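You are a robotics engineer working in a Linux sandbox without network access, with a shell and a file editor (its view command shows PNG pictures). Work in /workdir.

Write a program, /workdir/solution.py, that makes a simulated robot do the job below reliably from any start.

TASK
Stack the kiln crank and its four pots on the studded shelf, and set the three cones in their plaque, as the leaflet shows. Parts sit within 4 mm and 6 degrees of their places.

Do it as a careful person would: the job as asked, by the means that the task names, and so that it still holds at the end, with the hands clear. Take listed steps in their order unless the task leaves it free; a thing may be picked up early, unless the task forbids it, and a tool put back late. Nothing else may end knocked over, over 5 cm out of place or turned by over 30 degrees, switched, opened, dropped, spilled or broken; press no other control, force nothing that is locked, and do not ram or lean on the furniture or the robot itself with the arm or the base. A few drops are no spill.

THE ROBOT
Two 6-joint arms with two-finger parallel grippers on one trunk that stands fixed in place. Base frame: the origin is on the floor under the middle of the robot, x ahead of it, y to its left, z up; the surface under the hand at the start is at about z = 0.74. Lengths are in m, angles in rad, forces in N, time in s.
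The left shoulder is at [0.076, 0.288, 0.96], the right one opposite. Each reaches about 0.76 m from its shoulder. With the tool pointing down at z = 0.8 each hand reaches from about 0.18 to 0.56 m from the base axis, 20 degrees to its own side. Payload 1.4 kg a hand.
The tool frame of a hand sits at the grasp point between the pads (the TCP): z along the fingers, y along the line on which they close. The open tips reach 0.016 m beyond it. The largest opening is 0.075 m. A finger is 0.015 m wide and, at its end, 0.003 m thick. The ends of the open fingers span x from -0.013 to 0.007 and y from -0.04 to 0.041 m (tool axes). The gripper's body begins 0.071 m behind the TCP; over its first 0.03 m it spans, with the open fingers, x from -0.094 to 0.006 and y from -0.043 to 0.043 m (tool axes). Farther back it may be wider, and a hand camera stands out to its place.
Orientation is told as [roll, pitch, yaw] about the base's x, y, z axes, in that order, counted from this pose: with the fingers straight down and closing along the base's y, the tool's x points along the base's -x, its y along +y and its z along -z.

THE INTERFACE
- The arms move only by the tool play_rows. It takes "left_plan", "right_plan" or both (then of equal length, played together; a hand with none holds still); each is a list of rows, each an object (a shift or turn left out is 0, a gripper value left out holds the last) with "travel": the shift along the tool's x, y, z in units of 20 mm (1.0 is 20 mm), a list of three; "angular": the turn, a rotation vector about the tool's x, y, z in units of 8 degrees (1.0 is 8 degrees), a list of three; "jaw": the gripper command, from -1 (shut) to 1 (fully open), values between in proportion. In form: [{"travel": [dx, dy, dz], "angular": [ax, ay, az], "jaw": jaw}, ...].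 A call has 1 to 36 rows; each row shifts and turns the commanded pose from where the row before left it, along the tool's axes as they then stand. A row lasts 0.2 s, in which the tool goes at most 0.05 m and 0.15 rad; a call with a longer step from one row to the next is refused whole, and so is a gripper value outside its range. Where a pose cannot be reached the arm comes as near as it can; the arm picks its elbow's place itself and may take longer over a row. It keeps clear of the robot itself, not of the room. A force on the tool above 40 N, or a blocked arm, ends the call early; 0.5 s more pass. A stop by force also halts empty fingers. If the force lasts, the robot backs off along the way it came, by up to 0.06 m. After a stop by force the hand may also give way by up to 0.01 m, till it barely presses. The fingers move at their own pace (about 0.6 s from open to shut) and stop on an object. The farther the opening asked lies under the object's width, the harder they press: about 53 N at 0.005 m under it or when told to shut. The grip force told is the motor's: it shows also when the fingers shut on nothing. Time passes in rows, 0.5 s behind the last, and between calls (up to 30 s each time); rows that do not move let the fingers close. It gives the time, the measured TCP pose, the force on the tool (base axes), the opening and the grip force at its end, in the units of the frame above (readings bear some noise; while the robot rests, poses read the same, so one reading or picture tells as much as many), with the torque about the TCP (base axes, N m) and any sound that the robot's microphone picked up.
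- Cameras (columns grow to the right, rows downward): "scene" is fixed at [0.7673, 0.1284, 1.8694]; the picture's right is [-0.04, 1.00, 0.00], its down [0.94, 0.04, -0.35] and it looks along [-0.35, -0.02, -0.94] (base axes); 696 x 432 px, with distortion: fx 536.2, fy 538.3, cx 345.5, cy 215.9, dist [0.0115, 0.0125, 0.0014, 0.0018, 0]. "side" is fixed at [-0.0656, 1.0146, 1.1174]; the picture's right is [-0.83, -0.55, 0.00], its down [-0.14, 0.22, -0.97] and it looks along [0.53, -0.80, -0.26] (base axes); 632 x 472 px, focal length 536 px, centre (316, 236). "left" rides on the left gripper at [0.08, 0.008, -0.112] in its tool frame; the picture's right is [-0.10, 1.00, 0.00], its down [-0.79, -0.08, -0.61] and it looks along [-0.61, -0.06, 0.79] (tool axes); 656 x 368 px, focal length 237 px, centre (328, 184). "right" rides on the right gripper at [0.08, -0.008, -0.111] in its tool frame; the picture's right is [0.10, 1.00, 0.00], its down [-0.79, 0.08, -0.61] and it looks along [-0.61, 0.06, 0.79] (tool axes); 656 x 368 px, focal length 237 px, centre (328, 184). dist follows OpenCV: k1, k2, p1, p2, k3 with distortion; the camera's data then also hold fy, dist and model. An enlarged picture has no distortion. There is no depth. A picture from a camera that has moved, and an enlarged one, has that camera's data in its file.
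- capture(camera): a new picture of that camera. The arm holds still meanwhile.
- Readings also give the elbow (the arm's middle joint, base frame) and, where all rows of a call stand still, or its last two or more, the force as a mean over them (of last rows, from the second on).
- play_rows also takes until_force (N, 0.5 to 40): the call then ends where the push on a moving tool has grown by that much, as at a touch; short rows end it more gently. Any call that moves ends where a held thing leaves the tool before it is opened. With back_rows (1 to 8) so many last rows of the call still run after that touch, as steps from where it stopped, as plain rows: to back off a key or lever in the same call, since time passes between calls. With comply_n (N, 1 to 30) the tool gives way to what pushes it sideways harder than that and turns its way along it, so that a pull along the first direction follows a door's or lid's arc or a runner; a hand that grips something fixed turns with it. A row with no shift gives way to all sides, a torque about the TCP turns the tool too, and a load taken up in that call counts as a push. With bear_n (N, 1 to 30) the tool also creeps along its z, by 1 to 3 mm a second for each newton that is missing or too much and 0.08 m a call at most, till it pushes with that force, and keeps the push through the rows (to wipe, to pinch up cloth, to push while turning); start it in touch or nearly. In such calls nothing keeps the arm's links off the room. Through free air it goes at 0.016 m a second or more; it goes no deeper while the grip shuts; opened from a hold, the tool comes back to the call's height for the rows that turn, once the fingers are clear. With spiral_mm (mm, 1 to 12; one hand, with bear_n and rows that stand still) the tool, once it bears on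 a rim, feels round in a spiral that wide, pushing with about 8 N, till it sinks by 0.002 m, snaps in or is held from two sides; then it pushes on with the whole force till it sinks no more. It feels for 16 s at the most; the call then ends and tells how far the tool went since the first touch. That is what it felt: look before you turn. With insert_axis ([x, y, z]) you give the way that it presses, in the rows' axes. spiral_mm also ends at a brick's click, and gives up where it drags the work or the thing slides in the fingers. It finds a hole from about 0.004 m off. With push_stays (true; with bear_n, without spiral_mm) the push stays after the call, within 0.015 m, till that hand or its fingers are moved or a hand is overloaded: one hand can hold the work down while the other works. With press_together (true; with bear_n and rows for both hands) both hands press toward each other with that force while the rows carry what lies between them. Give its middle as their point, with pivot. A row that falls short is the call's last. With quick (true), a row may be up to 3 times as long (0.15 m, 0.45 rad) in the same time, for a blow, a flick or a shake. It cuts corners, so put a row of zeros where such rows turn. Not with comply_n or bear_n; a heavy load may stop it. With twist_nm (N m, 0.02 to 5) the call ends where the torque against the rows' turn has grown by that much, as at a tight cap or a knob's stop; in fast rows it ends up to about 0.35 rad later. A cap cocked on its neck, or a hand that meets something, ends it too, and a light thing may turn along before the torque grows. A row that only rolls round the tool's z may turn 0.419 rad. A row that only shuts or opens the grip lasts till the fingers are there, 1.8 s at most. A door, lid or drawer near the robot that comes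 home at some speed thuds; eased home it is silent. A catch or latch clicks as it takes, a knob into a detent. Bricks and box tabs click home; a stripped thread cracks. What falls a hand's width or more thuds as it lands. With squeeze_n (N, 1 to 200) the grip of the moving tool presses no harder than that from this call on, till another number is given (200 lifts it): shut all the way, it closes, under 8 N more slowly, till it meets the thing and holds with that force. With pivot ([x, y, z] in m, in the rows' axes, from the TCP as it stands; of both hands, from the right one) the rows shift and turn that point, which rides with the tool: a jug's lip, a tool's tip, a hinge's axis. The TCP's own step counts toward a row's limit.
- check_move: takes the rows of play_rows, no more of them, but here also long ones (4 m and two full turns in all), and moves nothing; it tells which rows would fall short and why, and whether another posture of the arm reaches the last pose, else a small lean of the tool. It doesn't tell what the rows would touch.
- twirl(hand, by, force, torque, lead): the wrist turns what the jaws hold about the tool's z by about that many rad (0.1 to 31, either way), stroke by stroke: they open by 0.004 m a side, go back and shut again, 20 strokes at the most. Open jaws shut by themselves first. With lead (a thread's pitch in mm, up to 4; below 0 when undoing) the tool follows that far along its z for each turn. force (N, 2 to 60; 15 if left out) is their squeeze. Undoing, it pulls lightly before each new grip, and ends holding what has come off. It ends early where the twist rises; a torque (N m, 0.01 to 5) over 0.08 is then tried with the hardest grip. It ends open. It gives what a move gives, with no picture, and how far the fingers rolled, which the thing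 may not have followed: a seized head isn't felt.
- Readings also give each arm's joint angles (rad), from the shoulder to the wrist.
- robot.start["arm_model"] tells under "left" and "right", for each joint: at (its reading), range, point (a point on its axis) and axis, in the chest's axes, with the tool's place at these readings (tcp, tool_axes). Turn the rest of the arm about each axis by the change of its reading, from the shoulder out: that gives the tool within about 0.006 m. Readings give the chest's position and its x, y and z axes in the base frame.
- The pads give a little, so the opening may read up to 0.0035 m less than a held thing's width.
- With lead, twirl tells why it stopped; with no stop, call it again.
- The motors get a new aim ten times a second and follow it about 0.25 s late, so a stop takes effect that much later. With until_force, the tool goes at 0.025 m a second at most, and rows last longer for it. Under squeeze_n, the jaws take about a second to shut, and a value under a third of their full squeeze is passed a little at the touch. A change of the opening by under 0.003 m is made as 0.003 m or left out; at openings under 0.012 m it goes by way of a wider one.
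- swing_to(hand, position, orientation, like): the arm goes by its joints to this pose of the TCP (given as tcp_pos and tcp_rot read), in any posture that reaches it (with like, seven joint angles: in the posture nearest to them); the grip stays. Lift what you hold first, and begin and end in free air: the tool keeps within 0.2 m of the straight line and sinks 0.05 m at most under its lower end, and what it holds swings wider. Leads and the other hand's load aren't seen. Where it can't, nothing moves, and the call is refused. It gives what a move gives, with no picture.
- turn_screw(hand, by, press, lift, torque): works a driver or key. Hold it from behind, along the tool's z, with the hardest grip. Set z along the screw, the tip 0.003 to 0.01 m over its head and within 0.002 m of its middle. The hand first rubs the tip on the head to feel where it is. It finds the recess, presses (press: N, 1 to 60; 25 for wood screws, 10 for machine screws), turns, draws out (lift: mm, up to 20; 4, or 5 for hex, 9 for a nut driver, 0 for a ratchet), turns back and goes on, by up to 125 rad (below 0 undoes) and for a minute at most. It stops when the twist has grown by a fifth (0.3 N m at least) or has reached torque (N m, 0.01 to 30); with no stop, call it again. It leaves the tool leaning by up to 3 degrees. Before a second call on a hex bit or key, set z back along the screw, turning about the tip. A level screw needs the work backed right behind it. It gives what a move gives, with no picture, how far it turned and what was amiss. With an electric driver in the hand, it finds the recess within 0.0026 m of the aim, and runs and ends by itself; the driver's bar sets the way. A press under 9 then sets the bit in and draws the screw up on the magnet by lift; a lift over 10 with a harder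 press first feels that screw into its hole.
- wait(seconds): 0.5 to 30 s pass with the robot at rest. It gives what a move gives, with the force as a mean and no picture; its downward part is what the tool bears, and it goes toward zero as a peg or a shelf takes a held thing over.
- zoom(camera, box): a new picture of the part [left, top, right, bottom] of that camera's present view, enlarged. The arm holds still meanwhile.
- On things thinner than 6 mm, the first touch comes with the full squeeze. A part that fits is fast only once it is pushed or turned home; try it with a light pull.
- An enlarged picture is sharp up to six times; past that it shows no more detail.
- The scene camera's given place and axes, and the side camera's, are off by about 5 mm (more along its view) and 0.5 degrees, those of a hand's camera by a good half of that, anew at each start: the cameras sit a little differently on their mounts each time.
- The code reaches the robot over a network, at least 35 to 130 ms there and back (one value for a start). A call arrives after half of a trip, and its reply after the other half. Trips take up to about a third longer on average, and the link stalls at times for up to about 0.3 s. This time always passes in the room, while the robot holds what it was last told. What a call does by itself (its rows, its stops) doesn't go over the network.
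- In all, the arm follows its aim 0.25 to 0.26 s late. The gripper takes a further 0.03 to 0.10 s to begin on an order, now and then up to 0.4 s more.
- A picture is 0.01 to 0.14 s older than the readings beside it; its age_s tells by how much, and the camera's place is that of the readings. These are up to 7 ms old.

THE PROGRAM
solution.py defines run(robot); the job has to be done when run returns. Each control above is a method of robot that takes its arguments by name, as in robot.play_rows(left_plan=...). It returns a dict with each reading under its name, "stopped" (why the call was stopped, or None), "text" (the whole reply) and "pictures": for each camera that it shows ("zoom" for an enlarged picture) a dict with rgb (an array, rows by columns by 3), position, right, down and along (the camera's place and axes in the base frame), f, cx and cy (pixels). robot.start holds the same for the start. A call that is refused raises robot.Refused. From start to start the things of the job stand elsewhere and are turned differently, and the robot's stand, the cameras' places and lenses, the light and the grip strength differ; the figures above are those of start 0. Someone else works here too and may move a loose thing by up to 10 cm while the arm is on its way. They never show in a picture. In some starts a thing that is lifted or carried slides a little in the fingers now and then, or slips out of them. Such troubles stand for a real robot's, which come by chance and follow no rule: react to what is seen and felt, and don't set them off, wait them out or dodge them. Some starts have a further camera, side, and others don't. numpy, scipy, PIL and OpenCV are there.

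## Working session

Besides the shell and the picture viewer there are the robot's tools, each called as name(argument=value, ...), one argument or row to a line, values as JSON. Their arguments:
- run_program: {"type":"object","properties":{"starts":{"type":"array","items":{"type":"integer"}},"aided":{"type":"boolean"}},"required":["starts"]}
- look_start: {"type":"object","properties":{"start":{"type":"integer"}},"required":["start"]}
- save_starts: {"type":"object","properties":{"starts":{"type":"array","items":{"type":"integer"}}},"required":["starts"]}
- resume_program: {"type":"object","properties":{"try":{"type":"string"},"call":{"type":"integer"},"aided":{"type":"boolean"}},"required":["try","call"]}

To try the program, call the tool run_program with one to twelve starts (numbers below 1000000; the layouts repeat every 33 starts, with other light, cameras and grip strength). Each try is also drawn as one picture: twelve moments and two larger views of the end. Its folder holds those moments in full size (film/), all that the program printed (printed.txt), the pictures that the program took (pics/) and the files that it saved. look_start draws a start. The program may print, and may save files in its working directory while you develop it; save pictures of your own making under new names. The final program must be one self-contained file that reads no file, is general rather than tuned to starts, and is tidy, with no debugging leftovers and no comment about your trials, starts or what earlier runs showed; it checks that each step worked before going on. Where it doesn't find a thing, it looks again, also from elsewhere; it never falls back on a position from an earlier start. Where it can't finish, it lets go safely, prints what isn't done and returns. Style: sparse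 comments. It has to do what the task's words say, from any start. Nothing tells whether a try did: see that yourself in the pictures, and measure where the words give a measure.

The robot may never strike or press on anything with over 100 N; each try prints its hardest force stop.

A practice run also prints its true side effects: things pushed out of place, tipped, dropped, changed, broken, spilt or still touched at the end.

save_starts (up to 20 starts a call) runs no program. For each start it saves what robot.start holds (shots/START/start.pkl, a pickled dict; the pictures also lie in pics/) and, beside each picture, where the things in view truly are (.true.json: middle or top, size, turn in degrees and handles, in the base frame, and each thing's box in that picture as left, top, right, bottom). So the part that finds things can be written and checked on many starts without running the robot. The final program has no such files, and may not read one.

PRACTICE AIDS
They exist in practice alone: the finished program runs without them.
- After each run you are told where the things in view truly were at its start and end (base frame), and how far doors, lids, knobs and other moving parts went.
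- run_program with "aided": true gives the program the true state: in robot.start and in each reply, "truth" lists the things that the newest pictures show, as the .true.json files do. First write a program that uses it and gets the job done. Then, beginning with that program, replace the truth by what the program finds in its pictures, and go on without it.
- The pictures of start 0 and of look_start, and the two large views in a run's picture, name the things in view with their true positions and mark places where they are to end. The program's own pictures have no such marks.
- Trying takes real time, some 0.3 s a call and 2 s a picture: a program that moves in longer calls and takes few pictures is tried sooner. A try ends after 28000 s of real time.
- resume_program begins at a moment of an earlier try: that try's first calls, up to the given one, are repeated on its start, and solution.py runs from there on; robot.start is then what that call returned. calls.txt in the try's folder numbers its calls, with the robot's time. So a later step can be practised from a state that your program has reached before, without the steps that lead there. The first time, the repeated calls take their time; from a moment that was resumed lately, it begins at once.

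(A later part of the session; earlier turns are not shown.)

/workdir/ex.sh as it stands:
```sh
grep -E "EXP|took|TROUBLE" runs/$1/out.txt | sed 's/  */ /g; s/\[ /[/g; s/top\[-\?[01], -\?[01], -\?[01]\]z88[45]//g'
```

```bash
cd /workdir; ./ex.sh 022_start4
```

```text
[20] EXP 0 cage off [4. 0.] jump [0.6 -0.8 -2.5] ['23.4/0N/1.4s', '31.4/0N/1.1s'] | pre | open 
[33] EXP 1 cage off [-2.9 2.7] jump [-0.7 -0.4 2.3] | pre sh868:2/-9 sh868:1/3 top[-3, 2, 1]z884 sh868:2/-3 | open 
[46] EXP 2 cage off [0.3 -4. ] jump [0.1 -1.5 -0. ] | pre top[0, -2, 0]z884 | open 
[59] EXP 3 cage off [2.4 3.2] jump [0.3 0.4 0.2] | pre top[2, 3, 0]z884 | open 
[71] EXP 4 cage off [-3.9 -0.7] jump [-2.9 0.1 -3.8] | pre sh868:2/0 top[-3, -2, 0]z884 | open 
[84] EXP 5 cage off [3.4 -2.2] jump [1.9 -1.7 1.5] | pre top[2, 0, 0]z884 | open 
[97] EXP 6 cage off [-1. 3.9] jump [-1. -0.5 -1.8] | pre top[0, 2, 0]z884 | open 
[110] EXP 7 cage off [-1.9 -3.5] jump [0.9 -0.4 1.2] | pre top[-2, -3, 0]z884 | open sh868:1/6 sh868:1/16 top[2, 1, 0]z884
[123] EXP 8 cage off [3.8 1.3] jump [-0.3 0.1 -1.4] | pre top[2, 1, 0]z884 | open 
[136] EXP 9 cage off [-3.7 1.6] jump [-1.4 1.5 -0.3] | pre sh868:2/-1 sh868:2/-1 top[-4, 0, 0]z884 sh868:2/-1 | open 
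[149] EXP 10 cage off [1.7 -3.6] jump [-0.4 -0.8 -0.2] ['23.4/0N/1.5s', '31.4/0N/1.0s'] | pre top[2, -1, 0]z884 | open 
[162] EXP 11 cage off [1.2 3.8] jump [-1. 0.1 -1.1] | pre top[0, 3, 0]z884 | open 
[175] EXP 12 cage off [-3.5 -2. ] jump [-0.4 0.9 2.2] | pre top[-2, -2, 1]z884 | open ta801:0/-51 ta801:2/-3 ta801:1/8 pi853:7/10 sh868:1/-88 sh868:1/6 top[2, -1, -1]z885 sh868:1/-161
[188] EXP 13 cage off [3.9 -0.9] jump [-0.1 -0.2 0.2] | pre  | open top[-1, 2, 0]z884
[201] EXP 14 cage off [-2.3 3.3] jump [-2.8 1. -1. ] | pre  | open 
[214] EXP 15 cage off [-0.6 -4. ] jump [-1. 0.4 -1.5] | pre sh868:2/-1 top[0, -4, 0]z884 | open 
[227] EXP 16 cage off [3.1 2.5] jump [0.9 -0.2 -1.3] | pre top[2, 3, 0]z884 | open 
[240] EXP 17 cage off [-4. 0.2] jump [-0.8 -0.4 -1.4] | pre sh868:2/0 sh868:2/0 top[-4, -1, 1]z884 sh868:2/0 | open 
[253] EXP 18 cage off [2.8 -2.9] jump [1.7 -1.7 2.3] | pre sh868:2/0 top[3, -2, 1]z884 | open 
[266] EXP 19 cage off [-0.1 4. ] jump [-0.1 0.1 -0.1] | pre top[0, 3, 0]z884 | open 
[279] EXP 20 slow off [-2.6 -3. ] jump [-0.4 -1.1 -0.7] ['21.8/5N/1.8s', '31.0/0N/1.0s', '31.0/0N/0.8s'] | pre top[-3, -2, 0]z884 | open 
[292] EXP 21 slow off [4. 0.5] jump [1.8 -0.4 -1.2] | pre sh868:2/0 top[3, 1, 0]z884 | open 
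[305] EXP 22 slow off [-3.2 2.4] jump [-2. -0.4 -4. ] | pre top[-2, 1, 0]z884 | open 
[318] EXP 23 slow off [0.8 -3.9] jump [0.3 -0.4 -0.2] | pre top[1, -3, 0]z884 | open 
[331] EXP 24 slow off [2.1 3.4] jump [1.5 1.4 -2.7] | pre ta801:1/-7 ta801:1/-3 pi853:6/2 sh868:1/-4 sh868:1/3 top[0, 3, 3]z884 sh868:2/15 | open top[2, 0, -3]z887
[344] EXP 25 slow off [-3.8 -1.1] jump [-0.6 -0.3 -1.3] | pre sh868:2/1 top[-3, -1, 0]z884 sh868:2/0 | open 
[357] EXP 26 slow off [3.6 -1.8] jump [0.7 -0.5 -0.3] | pre top[4, 0, 0]z884 | open 
[370] EXP 27 slow off [-1.4 3.7] jump [-0. 0.1 0. ] | pre top[-2, 2, 1]z884 | open 
[383] EXP 28 slow off [-1.5 -3.7] jump [0.7 -1.4 0.7] | pre pi853:4/1 top[-1, -2, 0]z884 | open ta801:1/12 ta801:1/25 pi853:13/21 sh868:1/19 sh868:1/45  sh868:2/-39
[396] EXP 29 slow off [3.6 1.8] jump [1.5 -0. -0.2] | pre sh868:2/-1 top[3, 2, 0]z884 sh868:2/0 | open 
[409] EXP 30 slow off [-3.8 1.1] jump [0.1 -0.2 0.1] ['21.8/6N/1.5s', '31.0/0N/1.0s', '31.0/0N/0.8s'] | pre sh868:2/1 top[-3, 1, 0]z884 | open 
[422] EXP 31 slow off [2.1 -3.4] jump [0.8 -1.2 1. ] | pre top[2, -1, 0]z884 | open 
[435] EXP 32 slow off [0.8 3.9] jump [0.7 0.1 -0.1] | pre top[0, 4, 0]z884 | open 
[448] EXP 33 slow off [-3.2 -2.3] jump [-2.8 -0.6 -3.1] | pre ta801:1/-6 ta801:2/-2 pi853:5/1 sh868:2/-31 top[-2, -2, 0]z884 sh868:1/10 | open 
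[461] EXP 34 slow off [4. -0.5] jump [-0.4 -0. -0.5] | pre sh868:2/0 sh868:2/0 top[4, 0, 0]z884 | open 
[474] EXP 35 slow off [-2.6 3. ] jump [-0.4 -0.4 -0.3] | pre sh868:2/1 top[-2, 2, 1]z884 | open 
[487] EXP 36 slow off [-0.1 -4. ] jump [0.6 -1. -0.2] | pre top[-1, -3, 0]z884 sh868:2/0 | open 
[500] EXP 37 slow off [2.8 2.9] jump [2.3 -0. -3.4] | pre ta801:1/15 ta801:1/25 se832:2/-1 pi853:3/-14 sh868:0/-42 sh868:1/-9 top[1, 2, 1]z884 sh868:1/-15 | open 
[513] EXP 38 slow off [-4. -0.2] jump [0.1 -0.1 -0.8] | pre top[-2, 0, 0]z884 | open 
[526] EXP 39 slow off [3.1 -2.5] jump [1.4 -0.5 0.2] | pre sh868:2/0 top[3, -1, 0]z884 | open 
[537] EXP 40 press off [-0.6 4. ] jump [-0.1 0.8 0.5] ['31.4/0N/1.1s'] | pre top[-2, 4, 1]z884 | open 
[548] EXP 41 press off [-2.3 -3.3] jump [1.1 -0.1 0.2] | pre top[-2, -2, 0]z884 | open sh868:1/-5 sh868:1/9  sh868:1/3
[559] EXP 42 press off [3.9 0.9] jump [1.4 -0.2 0.4] | pre sh868:2/-1 top[3, 3, 1]z884 | open 
[570] EXP 43 press off [-3.5 2. ] jump [-1.4 0.8 -0.9] | pre top[-2, 1, 0]z884 sh868:1/4 | open 
[581] EXP 44 press off [1.2 -3.8] jump [0.6 -0.5 -1. ] | pre top[1, -3, 0]z884 | open 
[592] EXP 45 press off [1.7 3.6] jump [-0.8 0.2 -2.4] | pre ta801:2/-2 sh868:1/-13 sh868:2/4 top[1, 4, 1]z884 sh868:1/-3 | open 
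[603] EXP 46 press off [-3.7 -1.6] jump [-1.8 -0. -0.1] | pre top[-3, -2, 0]z884 | open sh868:0/15  sh868:0/-4
[614] EXP 47 press off [3.8 -1.4] jump [0.3 0.2 -1.6] | pre top[3, 0, 0]z884 | open 
[625] EXP 48 press off [-1.9 3.5] jump [-3.3 1.5 -1.6] | pre pi853:4/-1 top[-1, 2, 0]z884 | open 
[636] EXP 49 press off [-1. -3.9] jump [0.1 -0.9 0.9] | pre top[-1, -3, 0]z884 | open 
[647] EXP 50 press off [3.4 2.2] jump [1.2 -0.1 -1. ] ['31.4/0N/1.1s'] | pre top[3, 2, 0]z884 | open 
[657] EXP 51 press off [-3.9 0.7] jump [-0. -0.1 0. ] | pre top[-3, 0, 0]z884 | open 
[668] EXP 52 press off [2.4 -3.2] jump [-0.2 -0.1 -0. ] | pre top[2, -2, 0]z884 | open 
[679] EXP 53 press off [0.3 4. ] jump [-0.2 -0.2 -0.1] | pre sh868:2/0 top[0, 4, 0]z884 | open 
[689] EXP 54 press off [-3. -2.7] jump [-0.6 -0.4 0. ] | pre sh868:2/0 top[-2, -3, 0]z884 | open ta801:1/3 sh868:1/33 sh868:2/15 top[2, 1, 0]z884 sh868:1/-7
[700] EXP 55 press off [4. -0.] jump [1.3 -0.3 -0.3] | pre top[2, 0, 1]z884 | open 
[711] EXP 56 press off [-2.9 2.7] jump [0. 0. 0.] | pre top[-3, 1, 0]z884 | open 
[722] EXP 57 press off [0.3 -4. ] jump [-0.3 -0.6 -1.7] | pre top[0, -2, 0]z884 | open 
[733] EXP 58 press off [2.4 3.2] jump [0.1 0.1 -1.4] | pre sh868:2/0 top[3, 3, 0]z884 | open 
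[744] EXP 59 press off [-3.9 -0.7] jump [-1.1 -0.6 -0.2] | pre top[-3, -1, 0]z884 | open 
[748] took 1468s
```

```bash
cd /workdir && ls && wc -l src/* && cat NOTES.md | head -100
```

```text
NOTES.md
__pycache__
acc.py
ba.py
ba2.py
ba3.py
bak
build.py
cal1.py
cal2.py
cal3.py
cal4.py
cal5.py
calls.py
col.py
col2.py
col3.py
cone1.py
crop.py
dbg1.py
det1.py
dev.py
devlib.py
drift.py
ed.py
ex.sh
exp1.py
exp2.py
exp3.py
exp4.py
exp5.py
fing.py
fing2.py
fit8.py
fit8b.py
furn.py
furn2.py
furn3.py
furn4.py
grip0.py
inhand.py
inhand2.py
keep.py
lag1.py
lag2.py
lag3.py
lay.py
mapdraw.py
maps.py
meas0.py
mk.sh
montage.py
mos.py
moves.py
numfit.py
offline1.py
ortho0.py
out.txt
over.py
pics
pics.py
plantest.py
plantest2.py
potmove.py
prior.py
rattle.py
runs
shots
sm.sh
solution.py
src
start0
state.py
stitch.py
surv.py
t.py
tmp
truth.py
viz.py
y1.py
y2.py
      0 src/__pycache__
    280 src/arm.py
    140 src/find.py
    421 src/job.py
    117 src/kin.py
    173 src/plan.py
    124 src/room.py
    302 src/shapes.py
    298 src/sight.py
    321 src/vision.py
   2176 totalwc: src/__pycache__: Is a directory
```

```bash
cd /workdir && cat src/job.py
```

```text
from sight import *
from contextlib import suppress

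GUIDES = {'tall': 0.0082, 'short': 0.0084, 'setter': PEG, **dict.fromkeys(CONES, 0.0159 - SOCKET)}
LEVELS = (('blue', 'tall', 0.07), ('pink', 'short', 0.04), ('green', 'short', 0.04))
PLAQUE_AT = (0, -0.1025, SHELF_TOP)


def sits(body, goal, slack):
    """Whether a body stands in a place."""
    off = body.p - goal.p
    turn = wrap(body.yaw - goal.yaw, PERIODS[body.kind]) if body.kind in PERIODS else 0
    return math.hypot(*off[:2]) < slack and abs(off[2]) < 0.002 and body.lean < 0.08 and abs(turn) < 25 * slack


def leaflet(room, studs, skip):
    """The leaflet's places up to its first unfinished step, each with the part that fills it or None."""
    shelf, steps = room.one('shelf'), []
    if shelf is None:
        return [(Body('shelf', SHAPES['shelf'], TABLE * UP), None)]

    def slack(body):
        return 0.01 if room.over(body, skip) else body.slack

    def step(kind, places, R):
        goals = [Body(kind, SHAPES[kind], p, R) for p in places]
        parts = [next((b for b in room.all(kind) if b not in skip and sits(b, g, slack(b))), None) for g in goals]
        steps.extend(zip(goals, parts))
        return all(parts) and parts

    z, hub, pegs = SHELF_TOP, shelf.p, shelf.at(studs)
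    for pot, pillar, height in LEVELS:
        if not step(pot, [toward((hub + shelf.p) / 2, shelf.at(z * UP), 0)], shelf.R):
            return steps
        pillars = step(pillar, [toward(p, shelf.at(s + z * UP), 0.0006) for p, s in zip(pegs, studs)], shelf.R)
        if not pillars:
            return steps
        z, pegs = z + height, np.array([b.at(height * UP) for b in pillars])
        turn = sum(np.cross(s, shelf.local(p))[2] for p, s in zip(pegs, studs)) / (3 * RING ** 2)
        setter = step('setter', [toward(pegs.mean(0), shelf.at(z * UP), 0.0004)], shelf.R @ rz(turn))
        if not setter:
            return steps
        z, hub = z + PLATE, setter[0].p
    if step('yellow', [toward((hub + shelf.p) / 2, shelf.at(z * UP), 0)], shelf.R):
        for plaque in step('plaque', [shelf.at(PLAQUE_AT)], shelf.R) or ():
            for kind, at in zip(CONES, SOCKETS['plaque']):
                step(kind, [plaque.at(at)], plaque.R)
    return steps


class Job:
    def __init__(self, robot):
        self.arms = [Arm(robot, hand) for hand in SIDE]
        self.sight = Sight(robot, self.arms)
        self.room = self.sight.room
        self.robot, self.busy, self.move, self.studs = robot, self.arms[0], None, None
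        self.rests, self.shunned, self.placed = {}, [], []

    def other(self, arm):
        return self.arms[arm is self.arms[0]]

    def park(self, arm):
        """Takes an arm aside, out of the scene camera's way."""
        if arm not in self.rests:
            eye = self.sight.eye.p
            rays = lifted(spots_in(self.room.area, 0.03), TABLE) - eye
            rays /= np.linalg.norm(rays, axis=1)[:, None]

            def shade(q):
                balls = arm.balls(q[None], OPEN)[1][0, 2 * len(PADS) - 3:]
                off = balls[:, :3] - eye
                near = (off ** 2).sum(1) - (rays @ off.T) ** 2 < (balls[:, 3] + 0.015) ** 2
                return near.any(1).mean() + 0.015 * np.linalg.norm(q - arm.q) + 0.1 * arm.pose(q)[0][0]

            self.rests[arm] = sorted((q for q in arm.havens() if q[0] * SIDE[arm.hand] > 0.3), key=shade)
        for q in self.rests[arm]:
            if np.abs(q - arm.q).max() < 0.06:
                return
            clear = self.room.sweep_gaps(arm, [q], arm.width, None)[1][0] > 0.019
            path = clear and self.room.route(arm, q, self.other(arm), arm.width)
            if path:
                return arm.follow(path)
        raise Trouble(f'the {arm.hand} arm has no way out')

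    def travel(self, arm, q):
        """Moves an arm to a posture if there is a free way."""
        self.park(self.other(arm))
        path = self.room.route(arm, q, self.other(arm), arm.width)
        if path:
            self.busy = arm
            arm.follow(path)
        return bool(path)

    def narrow(self, arm, width):
        """Brings the empty fingers closer together, where nothing stands between them."""
        wide = arm.width
        for q in [arm.q] + arm.detours(arm.q) + arm.havens():
            clear = self.room.sweep_gaps(arm, [q] * 5, np.linspace(width, wide, 5), None)[1].min() > 0.005
            if clear and (q is arm.q or self.travel(arm, q)):
                arm.grip(width)
                if arm.width < width + 0.004:
                    return
                arm.grip(wide)
                break
        raise Trouble(f'the {arm.hand} fingers are not free')

    def go(self, arm, q, width=None):
        """Brings an arm to a posture, and its empty fingers to an opening."""
        self.park(self.other(arm))
        self.busy = arm
        if width is not None and width < arm.width - 0.002:
            self.narrow(arm, width)
        if not self.travel(arm, q):
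            raise Trouble(f'the {arm.hand} arm has no free way')
        if width is not None and width > arm.width + 0.002:
            arm.grip(width)

    def peer(self, arm, spots, weights):
        """Looks at points from a good place; returns the fit and how well each point was seen."""
        for q, seen in self.sight.vantages(arm, spots, weights)[:6]:
            if self.travel(arm, q):
                return self.sight.look(arm), seen
        return None, np.zeros(len(spots))

    def begin(self):
        """Maps the table and lets each arm find itself in that map."""
        sight, room = self.sight, self.room
        for arm in self.arms[::-1]:
            self.park(arm)
        sight.survey()
        spots = lifted(spots_in(room.area, 0.03), TABLE + 0.02)
        unseen = np.ones(len(spots))
        for arm in self.arms:
            sight.find_mount(arm)
            good = 0
            for _ in range(7):
                known = np.exp(-(cdist(spots, [b.p for b in room.bodies] + [[9, 9, 9]]) / 0.06) ** 2).sum(1)
                fit, seen = self.peer(arm, spots, unseen * (0.3 + np.minimum(known, 2)))
                unseen *= 1 - (0.8 if fit else 0.4) * seen
                if fit:
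                    sight.scan(fit.views[0], list(sight.missing()), blockers=fit.riders)
                    good += 1
                if good == 3:
                    break
            else:
                raise Trouble(f'the {arm.hand} camera shows nothing known')
        room.furnish(room.corner, np.mean([arm.x[PART['base']][:3] for arm in self.arms], 0))

    def review(self):
        """Looks for what is missing, and for what is not where it was."""
        sight, room = self.sight, self.room
        spots = lifted(spots_in(room.area, 0.025), TABLE + 0.02)
        unseen, against = np.ones(len(spots)), {}
        for attempt in range(12):
            if not sight.suspects and not sight.missing():
                sight.lost = []
                return
            suspects = list(sight.suspects)
            if attempt == 0:
                fit = sight.look(self.busy)
            elif attempt == 1:
                for arm in (self.busy, self.other(self.busy)):
                    self.park(arm)
                fit = sight.overview()
            else:
                hints = [b.p + 0.02 * UP for b in suspects]
                pts = np.vstack([spots] + hints)
                near = np.exp(-(cdist(spots, hints + [b.p for b in sight.lost] + [[9, 9, 9]]) / 0.12) ** 2).sum(1)
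                weights = np.r_[unseen * (0.05 + near), [40] * len(hints)]
                arm = max((a for a in self.arms if a.held is None),
                          key=lambda a: weights @ np.exp(-(cdist(pts, [arm_root(a.hand)])[:, 0] / 0.4) ** 2))
                fit, seen = self.peer(arm, pts, weights)
                unseen *= 1 - 0.8 * seen[:len(spots)]
            if fit:
                for body in suspects if attempt or fit.support()[0] > 0.4 else ():
                    share, count = fit.support([body])
                    against[body] = against.get(body, 0) + count * (count > 15 and share < 0.4)
                    if body in sight.suspects and against[body] > 65:
                        sight.lose(body)
                if attempt:
                    sight.recall(fit.views[0], fit.riders)
                sight.scan(fit.views[0], list(sight.missing()), blockers=fit.riders)
                sight.scan_fallen(fit.views[0], fit.riders)
        sight.suspects.clear()

    def check(self, arm, focus, target=None):
        """A close look that has to agree with the map."""
        fit = self.sight.look(arm, focus, target) or self.sight.look(arm, focus, target)
        if fit is None:
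            raise Trouble(f'the {arm.hand} camera does not show what was expected')
        for body in self.sight.suspects:
            if np.linalg.norm(body.p - arm.tool()[0]) < 0.1 + body.shape.radius:
                raise Trouble(f'the {body.kind} is not where it was')
        return fit

    def pick(self, move):
        take, body, planned = move.take, move.body, move.body.copy()
        arm, grasp, up = take.arm, take.grasp, rise_for(body) * UP
        p, R = take.tool_at(body)
        self.go(arm, arm.joints(p + up, R), grasp.openings[0])

        def sight_on():
            body.doubt = standing_doubt(body, 0.002, 0.03)
            self.check(arm, [body], body)
            if np.linalg.norm(body.p - planned.p) > 0.005 or np.linalg.norm(log(body.R @ planned.R.T)) > 0.2:
                raise Trouble(f'the {body.kind} has shifted')
            return take.tool_at(body)

        p, R = sight_on()
        arm.shift(p + 0.7 * up, R)
        arm.settle(p + 0.7 * up, R, 0.002, 0.005)
        arm.shift(p + 0.005 * UP, R)
        p, R = sight_on()
        arm.settle(p, R, 0.0012, 0.0012)
        arm.grip(0, grasp.squeeze)
        if abs(arm.width - grasp.width + 0.001) > 0.004:
            found = arm.width
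            arm.grip(grasp.openings[0])
            raise Trouble(f'the fingers closed to {found:.3f} m on the {body.kind}')
        arm.hold(body)
        arm.centre(rz(take.spin) @ grasp.point, rz(take.spin) @ grasp.poses[1][1][:, 1])
        arm.shift(arm.tool()[0] + up, R, gain=1)
        self.check(arm, [body])

    def place(self, give, seat):
        arm, body, load, planned = give.arm, give.arm.held, give.arm.load, seat().p
        guide, aside = GUIDES.get(body.kind, 0.0) * (seat().p[2] > TABLE + 0.001), np.zeros(3)

        def over(height):
            goal = seat()
            return arm.tool_for(goal.p + height * UP + aside, goal.R @ rz(give.spin))

        def sight_on():
            for near in self.room.all('plaque', *CONES) if body.kind in CONES else ():
                near.doubt = np.maximum(near.doubt, standing_doubt(near, 0.001, 0.01))
            self.check(arm, [body, seat()])
            if np.linalg.norm(arm.load[0] - load[0]) > 0.005 or np.linalg.norm(log(arm.load[1] @ load[1].T)) > 0.1:
                raise Trouble(f'the {body.kind} has slid in the fingers')
            if np.linalg.norm(seat().p - planned) > 0.008:
                raise Trouble(f'the place for the {body.kind} has shifted')

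        def lower(attempt):
            for depth in (0.004, 0.006) if guide else ():
                arm.shift(*over(guide - depth), pace=0.15, gain=0)
                if body.p[2] - seat().p[2] > guide - depth + 0.0035 and (attempt < 3 or body.kind in CONES):
                    return False
            for depth in (0, 0.001, 0.002):
                arm.shift(*over(-depth), pace=0.15, gain=0)
                off = body.p - seat().p
                if off[2] < 0.0009:
                    break
            if guide:
                return off[2] < (0.005 if body.kind in CONES else 0.002)
            return off[2] < (0.007 if attempt else 0.002) and math.hypot(*off[:2]) < 0.0015 + 0.0004 * attempt

        self.go(arm, arm.joints(*over(RISE)))
        sight_on()
        hover = guide + (0.006 if body.kind == 'plaque' else 0.003)
        for attempt, beyond in enumerate((0, -0.0017, 0.0017, 0, -0.0033, 0.0033)):
            aside = unit((body.p - arm.eye().p) * [1, 1, 0]) * beyond * (guide > 0)
            arm.shift(*over(hover + 0.006))
            sight_on()
            loaded = arm.droop
            if arm.settle(*over(hover), 0.0007 if body.kind in CONES else 0.001, 0.0015, arm.load[0])[2] > -0.0025:
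                loaded = arm.droop
            if lower(attempt):
                break
            arm.droop = loaded
        else:
            raise Trouble(f'the {body.kind} does not go home')
        goal = seat()
        arm.grip(give.grasp.openings[1])
        arm.held, arm.droop = None, arm.bare_droop
        body.p[2], body.R = goal.p[2], rz(body.yaw)
        body.doubt = standing_doubt(body, 0.0015, 0.02)
        self.placed.append(body)
        body.slack = 0.005 if guide else min(0.002 + 0.0004 * self.placed.count(body), 0.0035)
        p, R = arm.tool()
        arm.shift(p + RISE * UP, R)
        self.check(arm, [body], body)

    def steps(self):
        shelf = self.room.one('shelf')
        if shelf is not None and self.studs is None:
            self.studs = sorted(STUDS, key=lambda s: -shelf.at(s)[0])
        return leaflet(self.room, self.studs, self.sight.carried())

    def deliver(self, arm, index):
        """Sets the held part in its place in the leaflet, or else on the table to be taken anew."""
        body, move, goal = arm.held, self.move, self.steps()[index][0]
        grasp = move.take.grasp.as_held(arm.load)

        def seat():
            now = self.steps()
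            if len(now) <= index:
                raise Trouble('the stack has come apart')
            return now[index][0]

        def options():
            if move.goal.p[2] > TABLE + 0.001 and goal.kind == body.kind and move.setbacks < 3:
                yield seat
            spots = free_spots(self.room, body, lambda spots: 3 * np.linalg.norm(spots - home.p, axis=1), home.yaw)
            for spot in spots:
                yield lambda: spot

        home = move.goal if move.goal.p[2] < TABLE + 0.001 else move.origin
        for option in options():
            for give in stances(self.room, arm, option(), [grasp], RISE, [body], True, 0.0).values():
                return self.place(give, option)
        raise Trouble(f'there is no place for the {body.kind}')

    def advance(self):
        """Takes or sets one part toward the leaflet's next open place; returns False when there is none."""
        if self.room.one('shelf') is None:
            raise Trouble('the shelf was not found')
        steps = self.steps()
        index = next((k for k, (_, part) in enumerate(steps) if part is None), None)
        if index is None:
            return False
        for arm in self.arms:
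            if arm.held is not None:
                self.deliver(arm, index)
                return True
        goal, seated = steps[index][0], [part for _, part in steps if part is not None]
        for part in seated:
            part.slack = max(part.slack, 0.0035)
        bodies = [b for b in self.room.all(goal.kind) if b not in seated]
        if not bodies:
            raise Trouble(f'no {goal.kind} was found')
        self.move = plan_move(self.room, self.arms, bodies, goal, self.shunned, self.placed)
        if self.move is None:
            raise Trouble(f'no arm can bring the {goal.kind} to its place')
        self.pick(self.move)
        return True

    def recover(self):
        """After a setback: finds out what the hands hold, and lifts the busy one clear."""
        reply = self.robot.wait(seconds=1.5)
        for arm in self.arms:
            arm.read(reply)
            if arm.held is not None and arm.width < EMPTY:
                self.sight.lose(arm.held)
                arm.held, arm.droop = None, arm.bare_droop
        if self.move is not None:
            self.move.setbacks += 1
            self.shunned = self.shunned[-3:] + [(self.move.body, self.move.take)]
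        arm = self.busy
        p, R = arm.tool()
        for height in (0.08, 0.06, 0.04, 0.025) if p[2] < TABLE + 0.26 else ():
            path = arm.rough_joints(p + np.linspace(0, height, 7)[:, None] * UP, R)
            if within(path, 0.02).all():
                gaps = self.room.sweep_gaps(arm, path, arm.width, self.other(arm))[1]
                if gaps.min() > min(gaps[0] - 0.002, 0.002):
                    return arm.shift(p + height * UP, R)

    def confirm(self):
        """A last look from above, with the hands clear."""
        for arm in (self.busy, self.other(self.busy)):
            self.park(arm)
        self.sight.overview()
        self.review()
        return self.unfinished() is None

    def unfinished(self):
        """The kind of the first part that is not in its place."""
        return next((goal.kind for goal, part in self.steps() if part is None), None)

    def work(self):
        """Goes on till the job is done, or till setbacks pile up with no headway."""
        begun, troubled, setbacks, furthest = False, False, 0, 0
        for _ in range(160):
            try:
                if troubled:
                    troubled = False
                    self.recover()
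                if not begun:
                    self.begin()
                    begun = True
                self.review()
                if not self.advance() and self.confirm():
                    return
                seated = sum(part is not None for _, part in self.steps())
                setbacks, furthest = setbacks * (seated <= furthest), max(furthest, seated)
            except Trouble as trouble:
                print('Setback:', trouble)
                troubled, setbacks = True, setbacks + 1
                if setbacks > 10:
                    return

    def let_go(self, arm):
        """Leaves what a hand still holds on the nearest clear spot, or else on whatever lies below."""
        body = arm.held
        grasp = self.move.take.grasp.as_held(arm.load)
        for spot in free_spots(self.room, body, lambda spots: np.linalg.norm(spots - body.p, axis=1), body.yaw):
            for give in stances(self.room, arm, spot, [grasp], RISE, [body], True, 0.0).values():
                with suppress(Trouble):
                    self.place(give, lambda: spot)
                if arm.held is None:
                    return
        with suppress(Trouble):
            p, R = arm.tool()
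            arm.shift(p - (body.at(body.shape.corners)[:, 2].min() - TABLE) * UP, R, pace=0.15, until_force=6)
        arm.grip(grasp.openings[0])
        arm.held = None

    def finish(self):
        """Empties the hands and takes them clear."""
        for arm in (self.busy, self.other(self.busy)):
            with suppress(Trouble):
                if arm.held is not None:
                    self.let_go(arm)
            with suppress(Trouble):
                self.park(arm)


def run(robot):
    job = Job(robot)
    job.work()
    job.finish()
    kind = job.unfinished()
    print(f'Not done: the {kind} part is not in its place, nor what follows it in the leaflet.' if kind else 'Done.')
```

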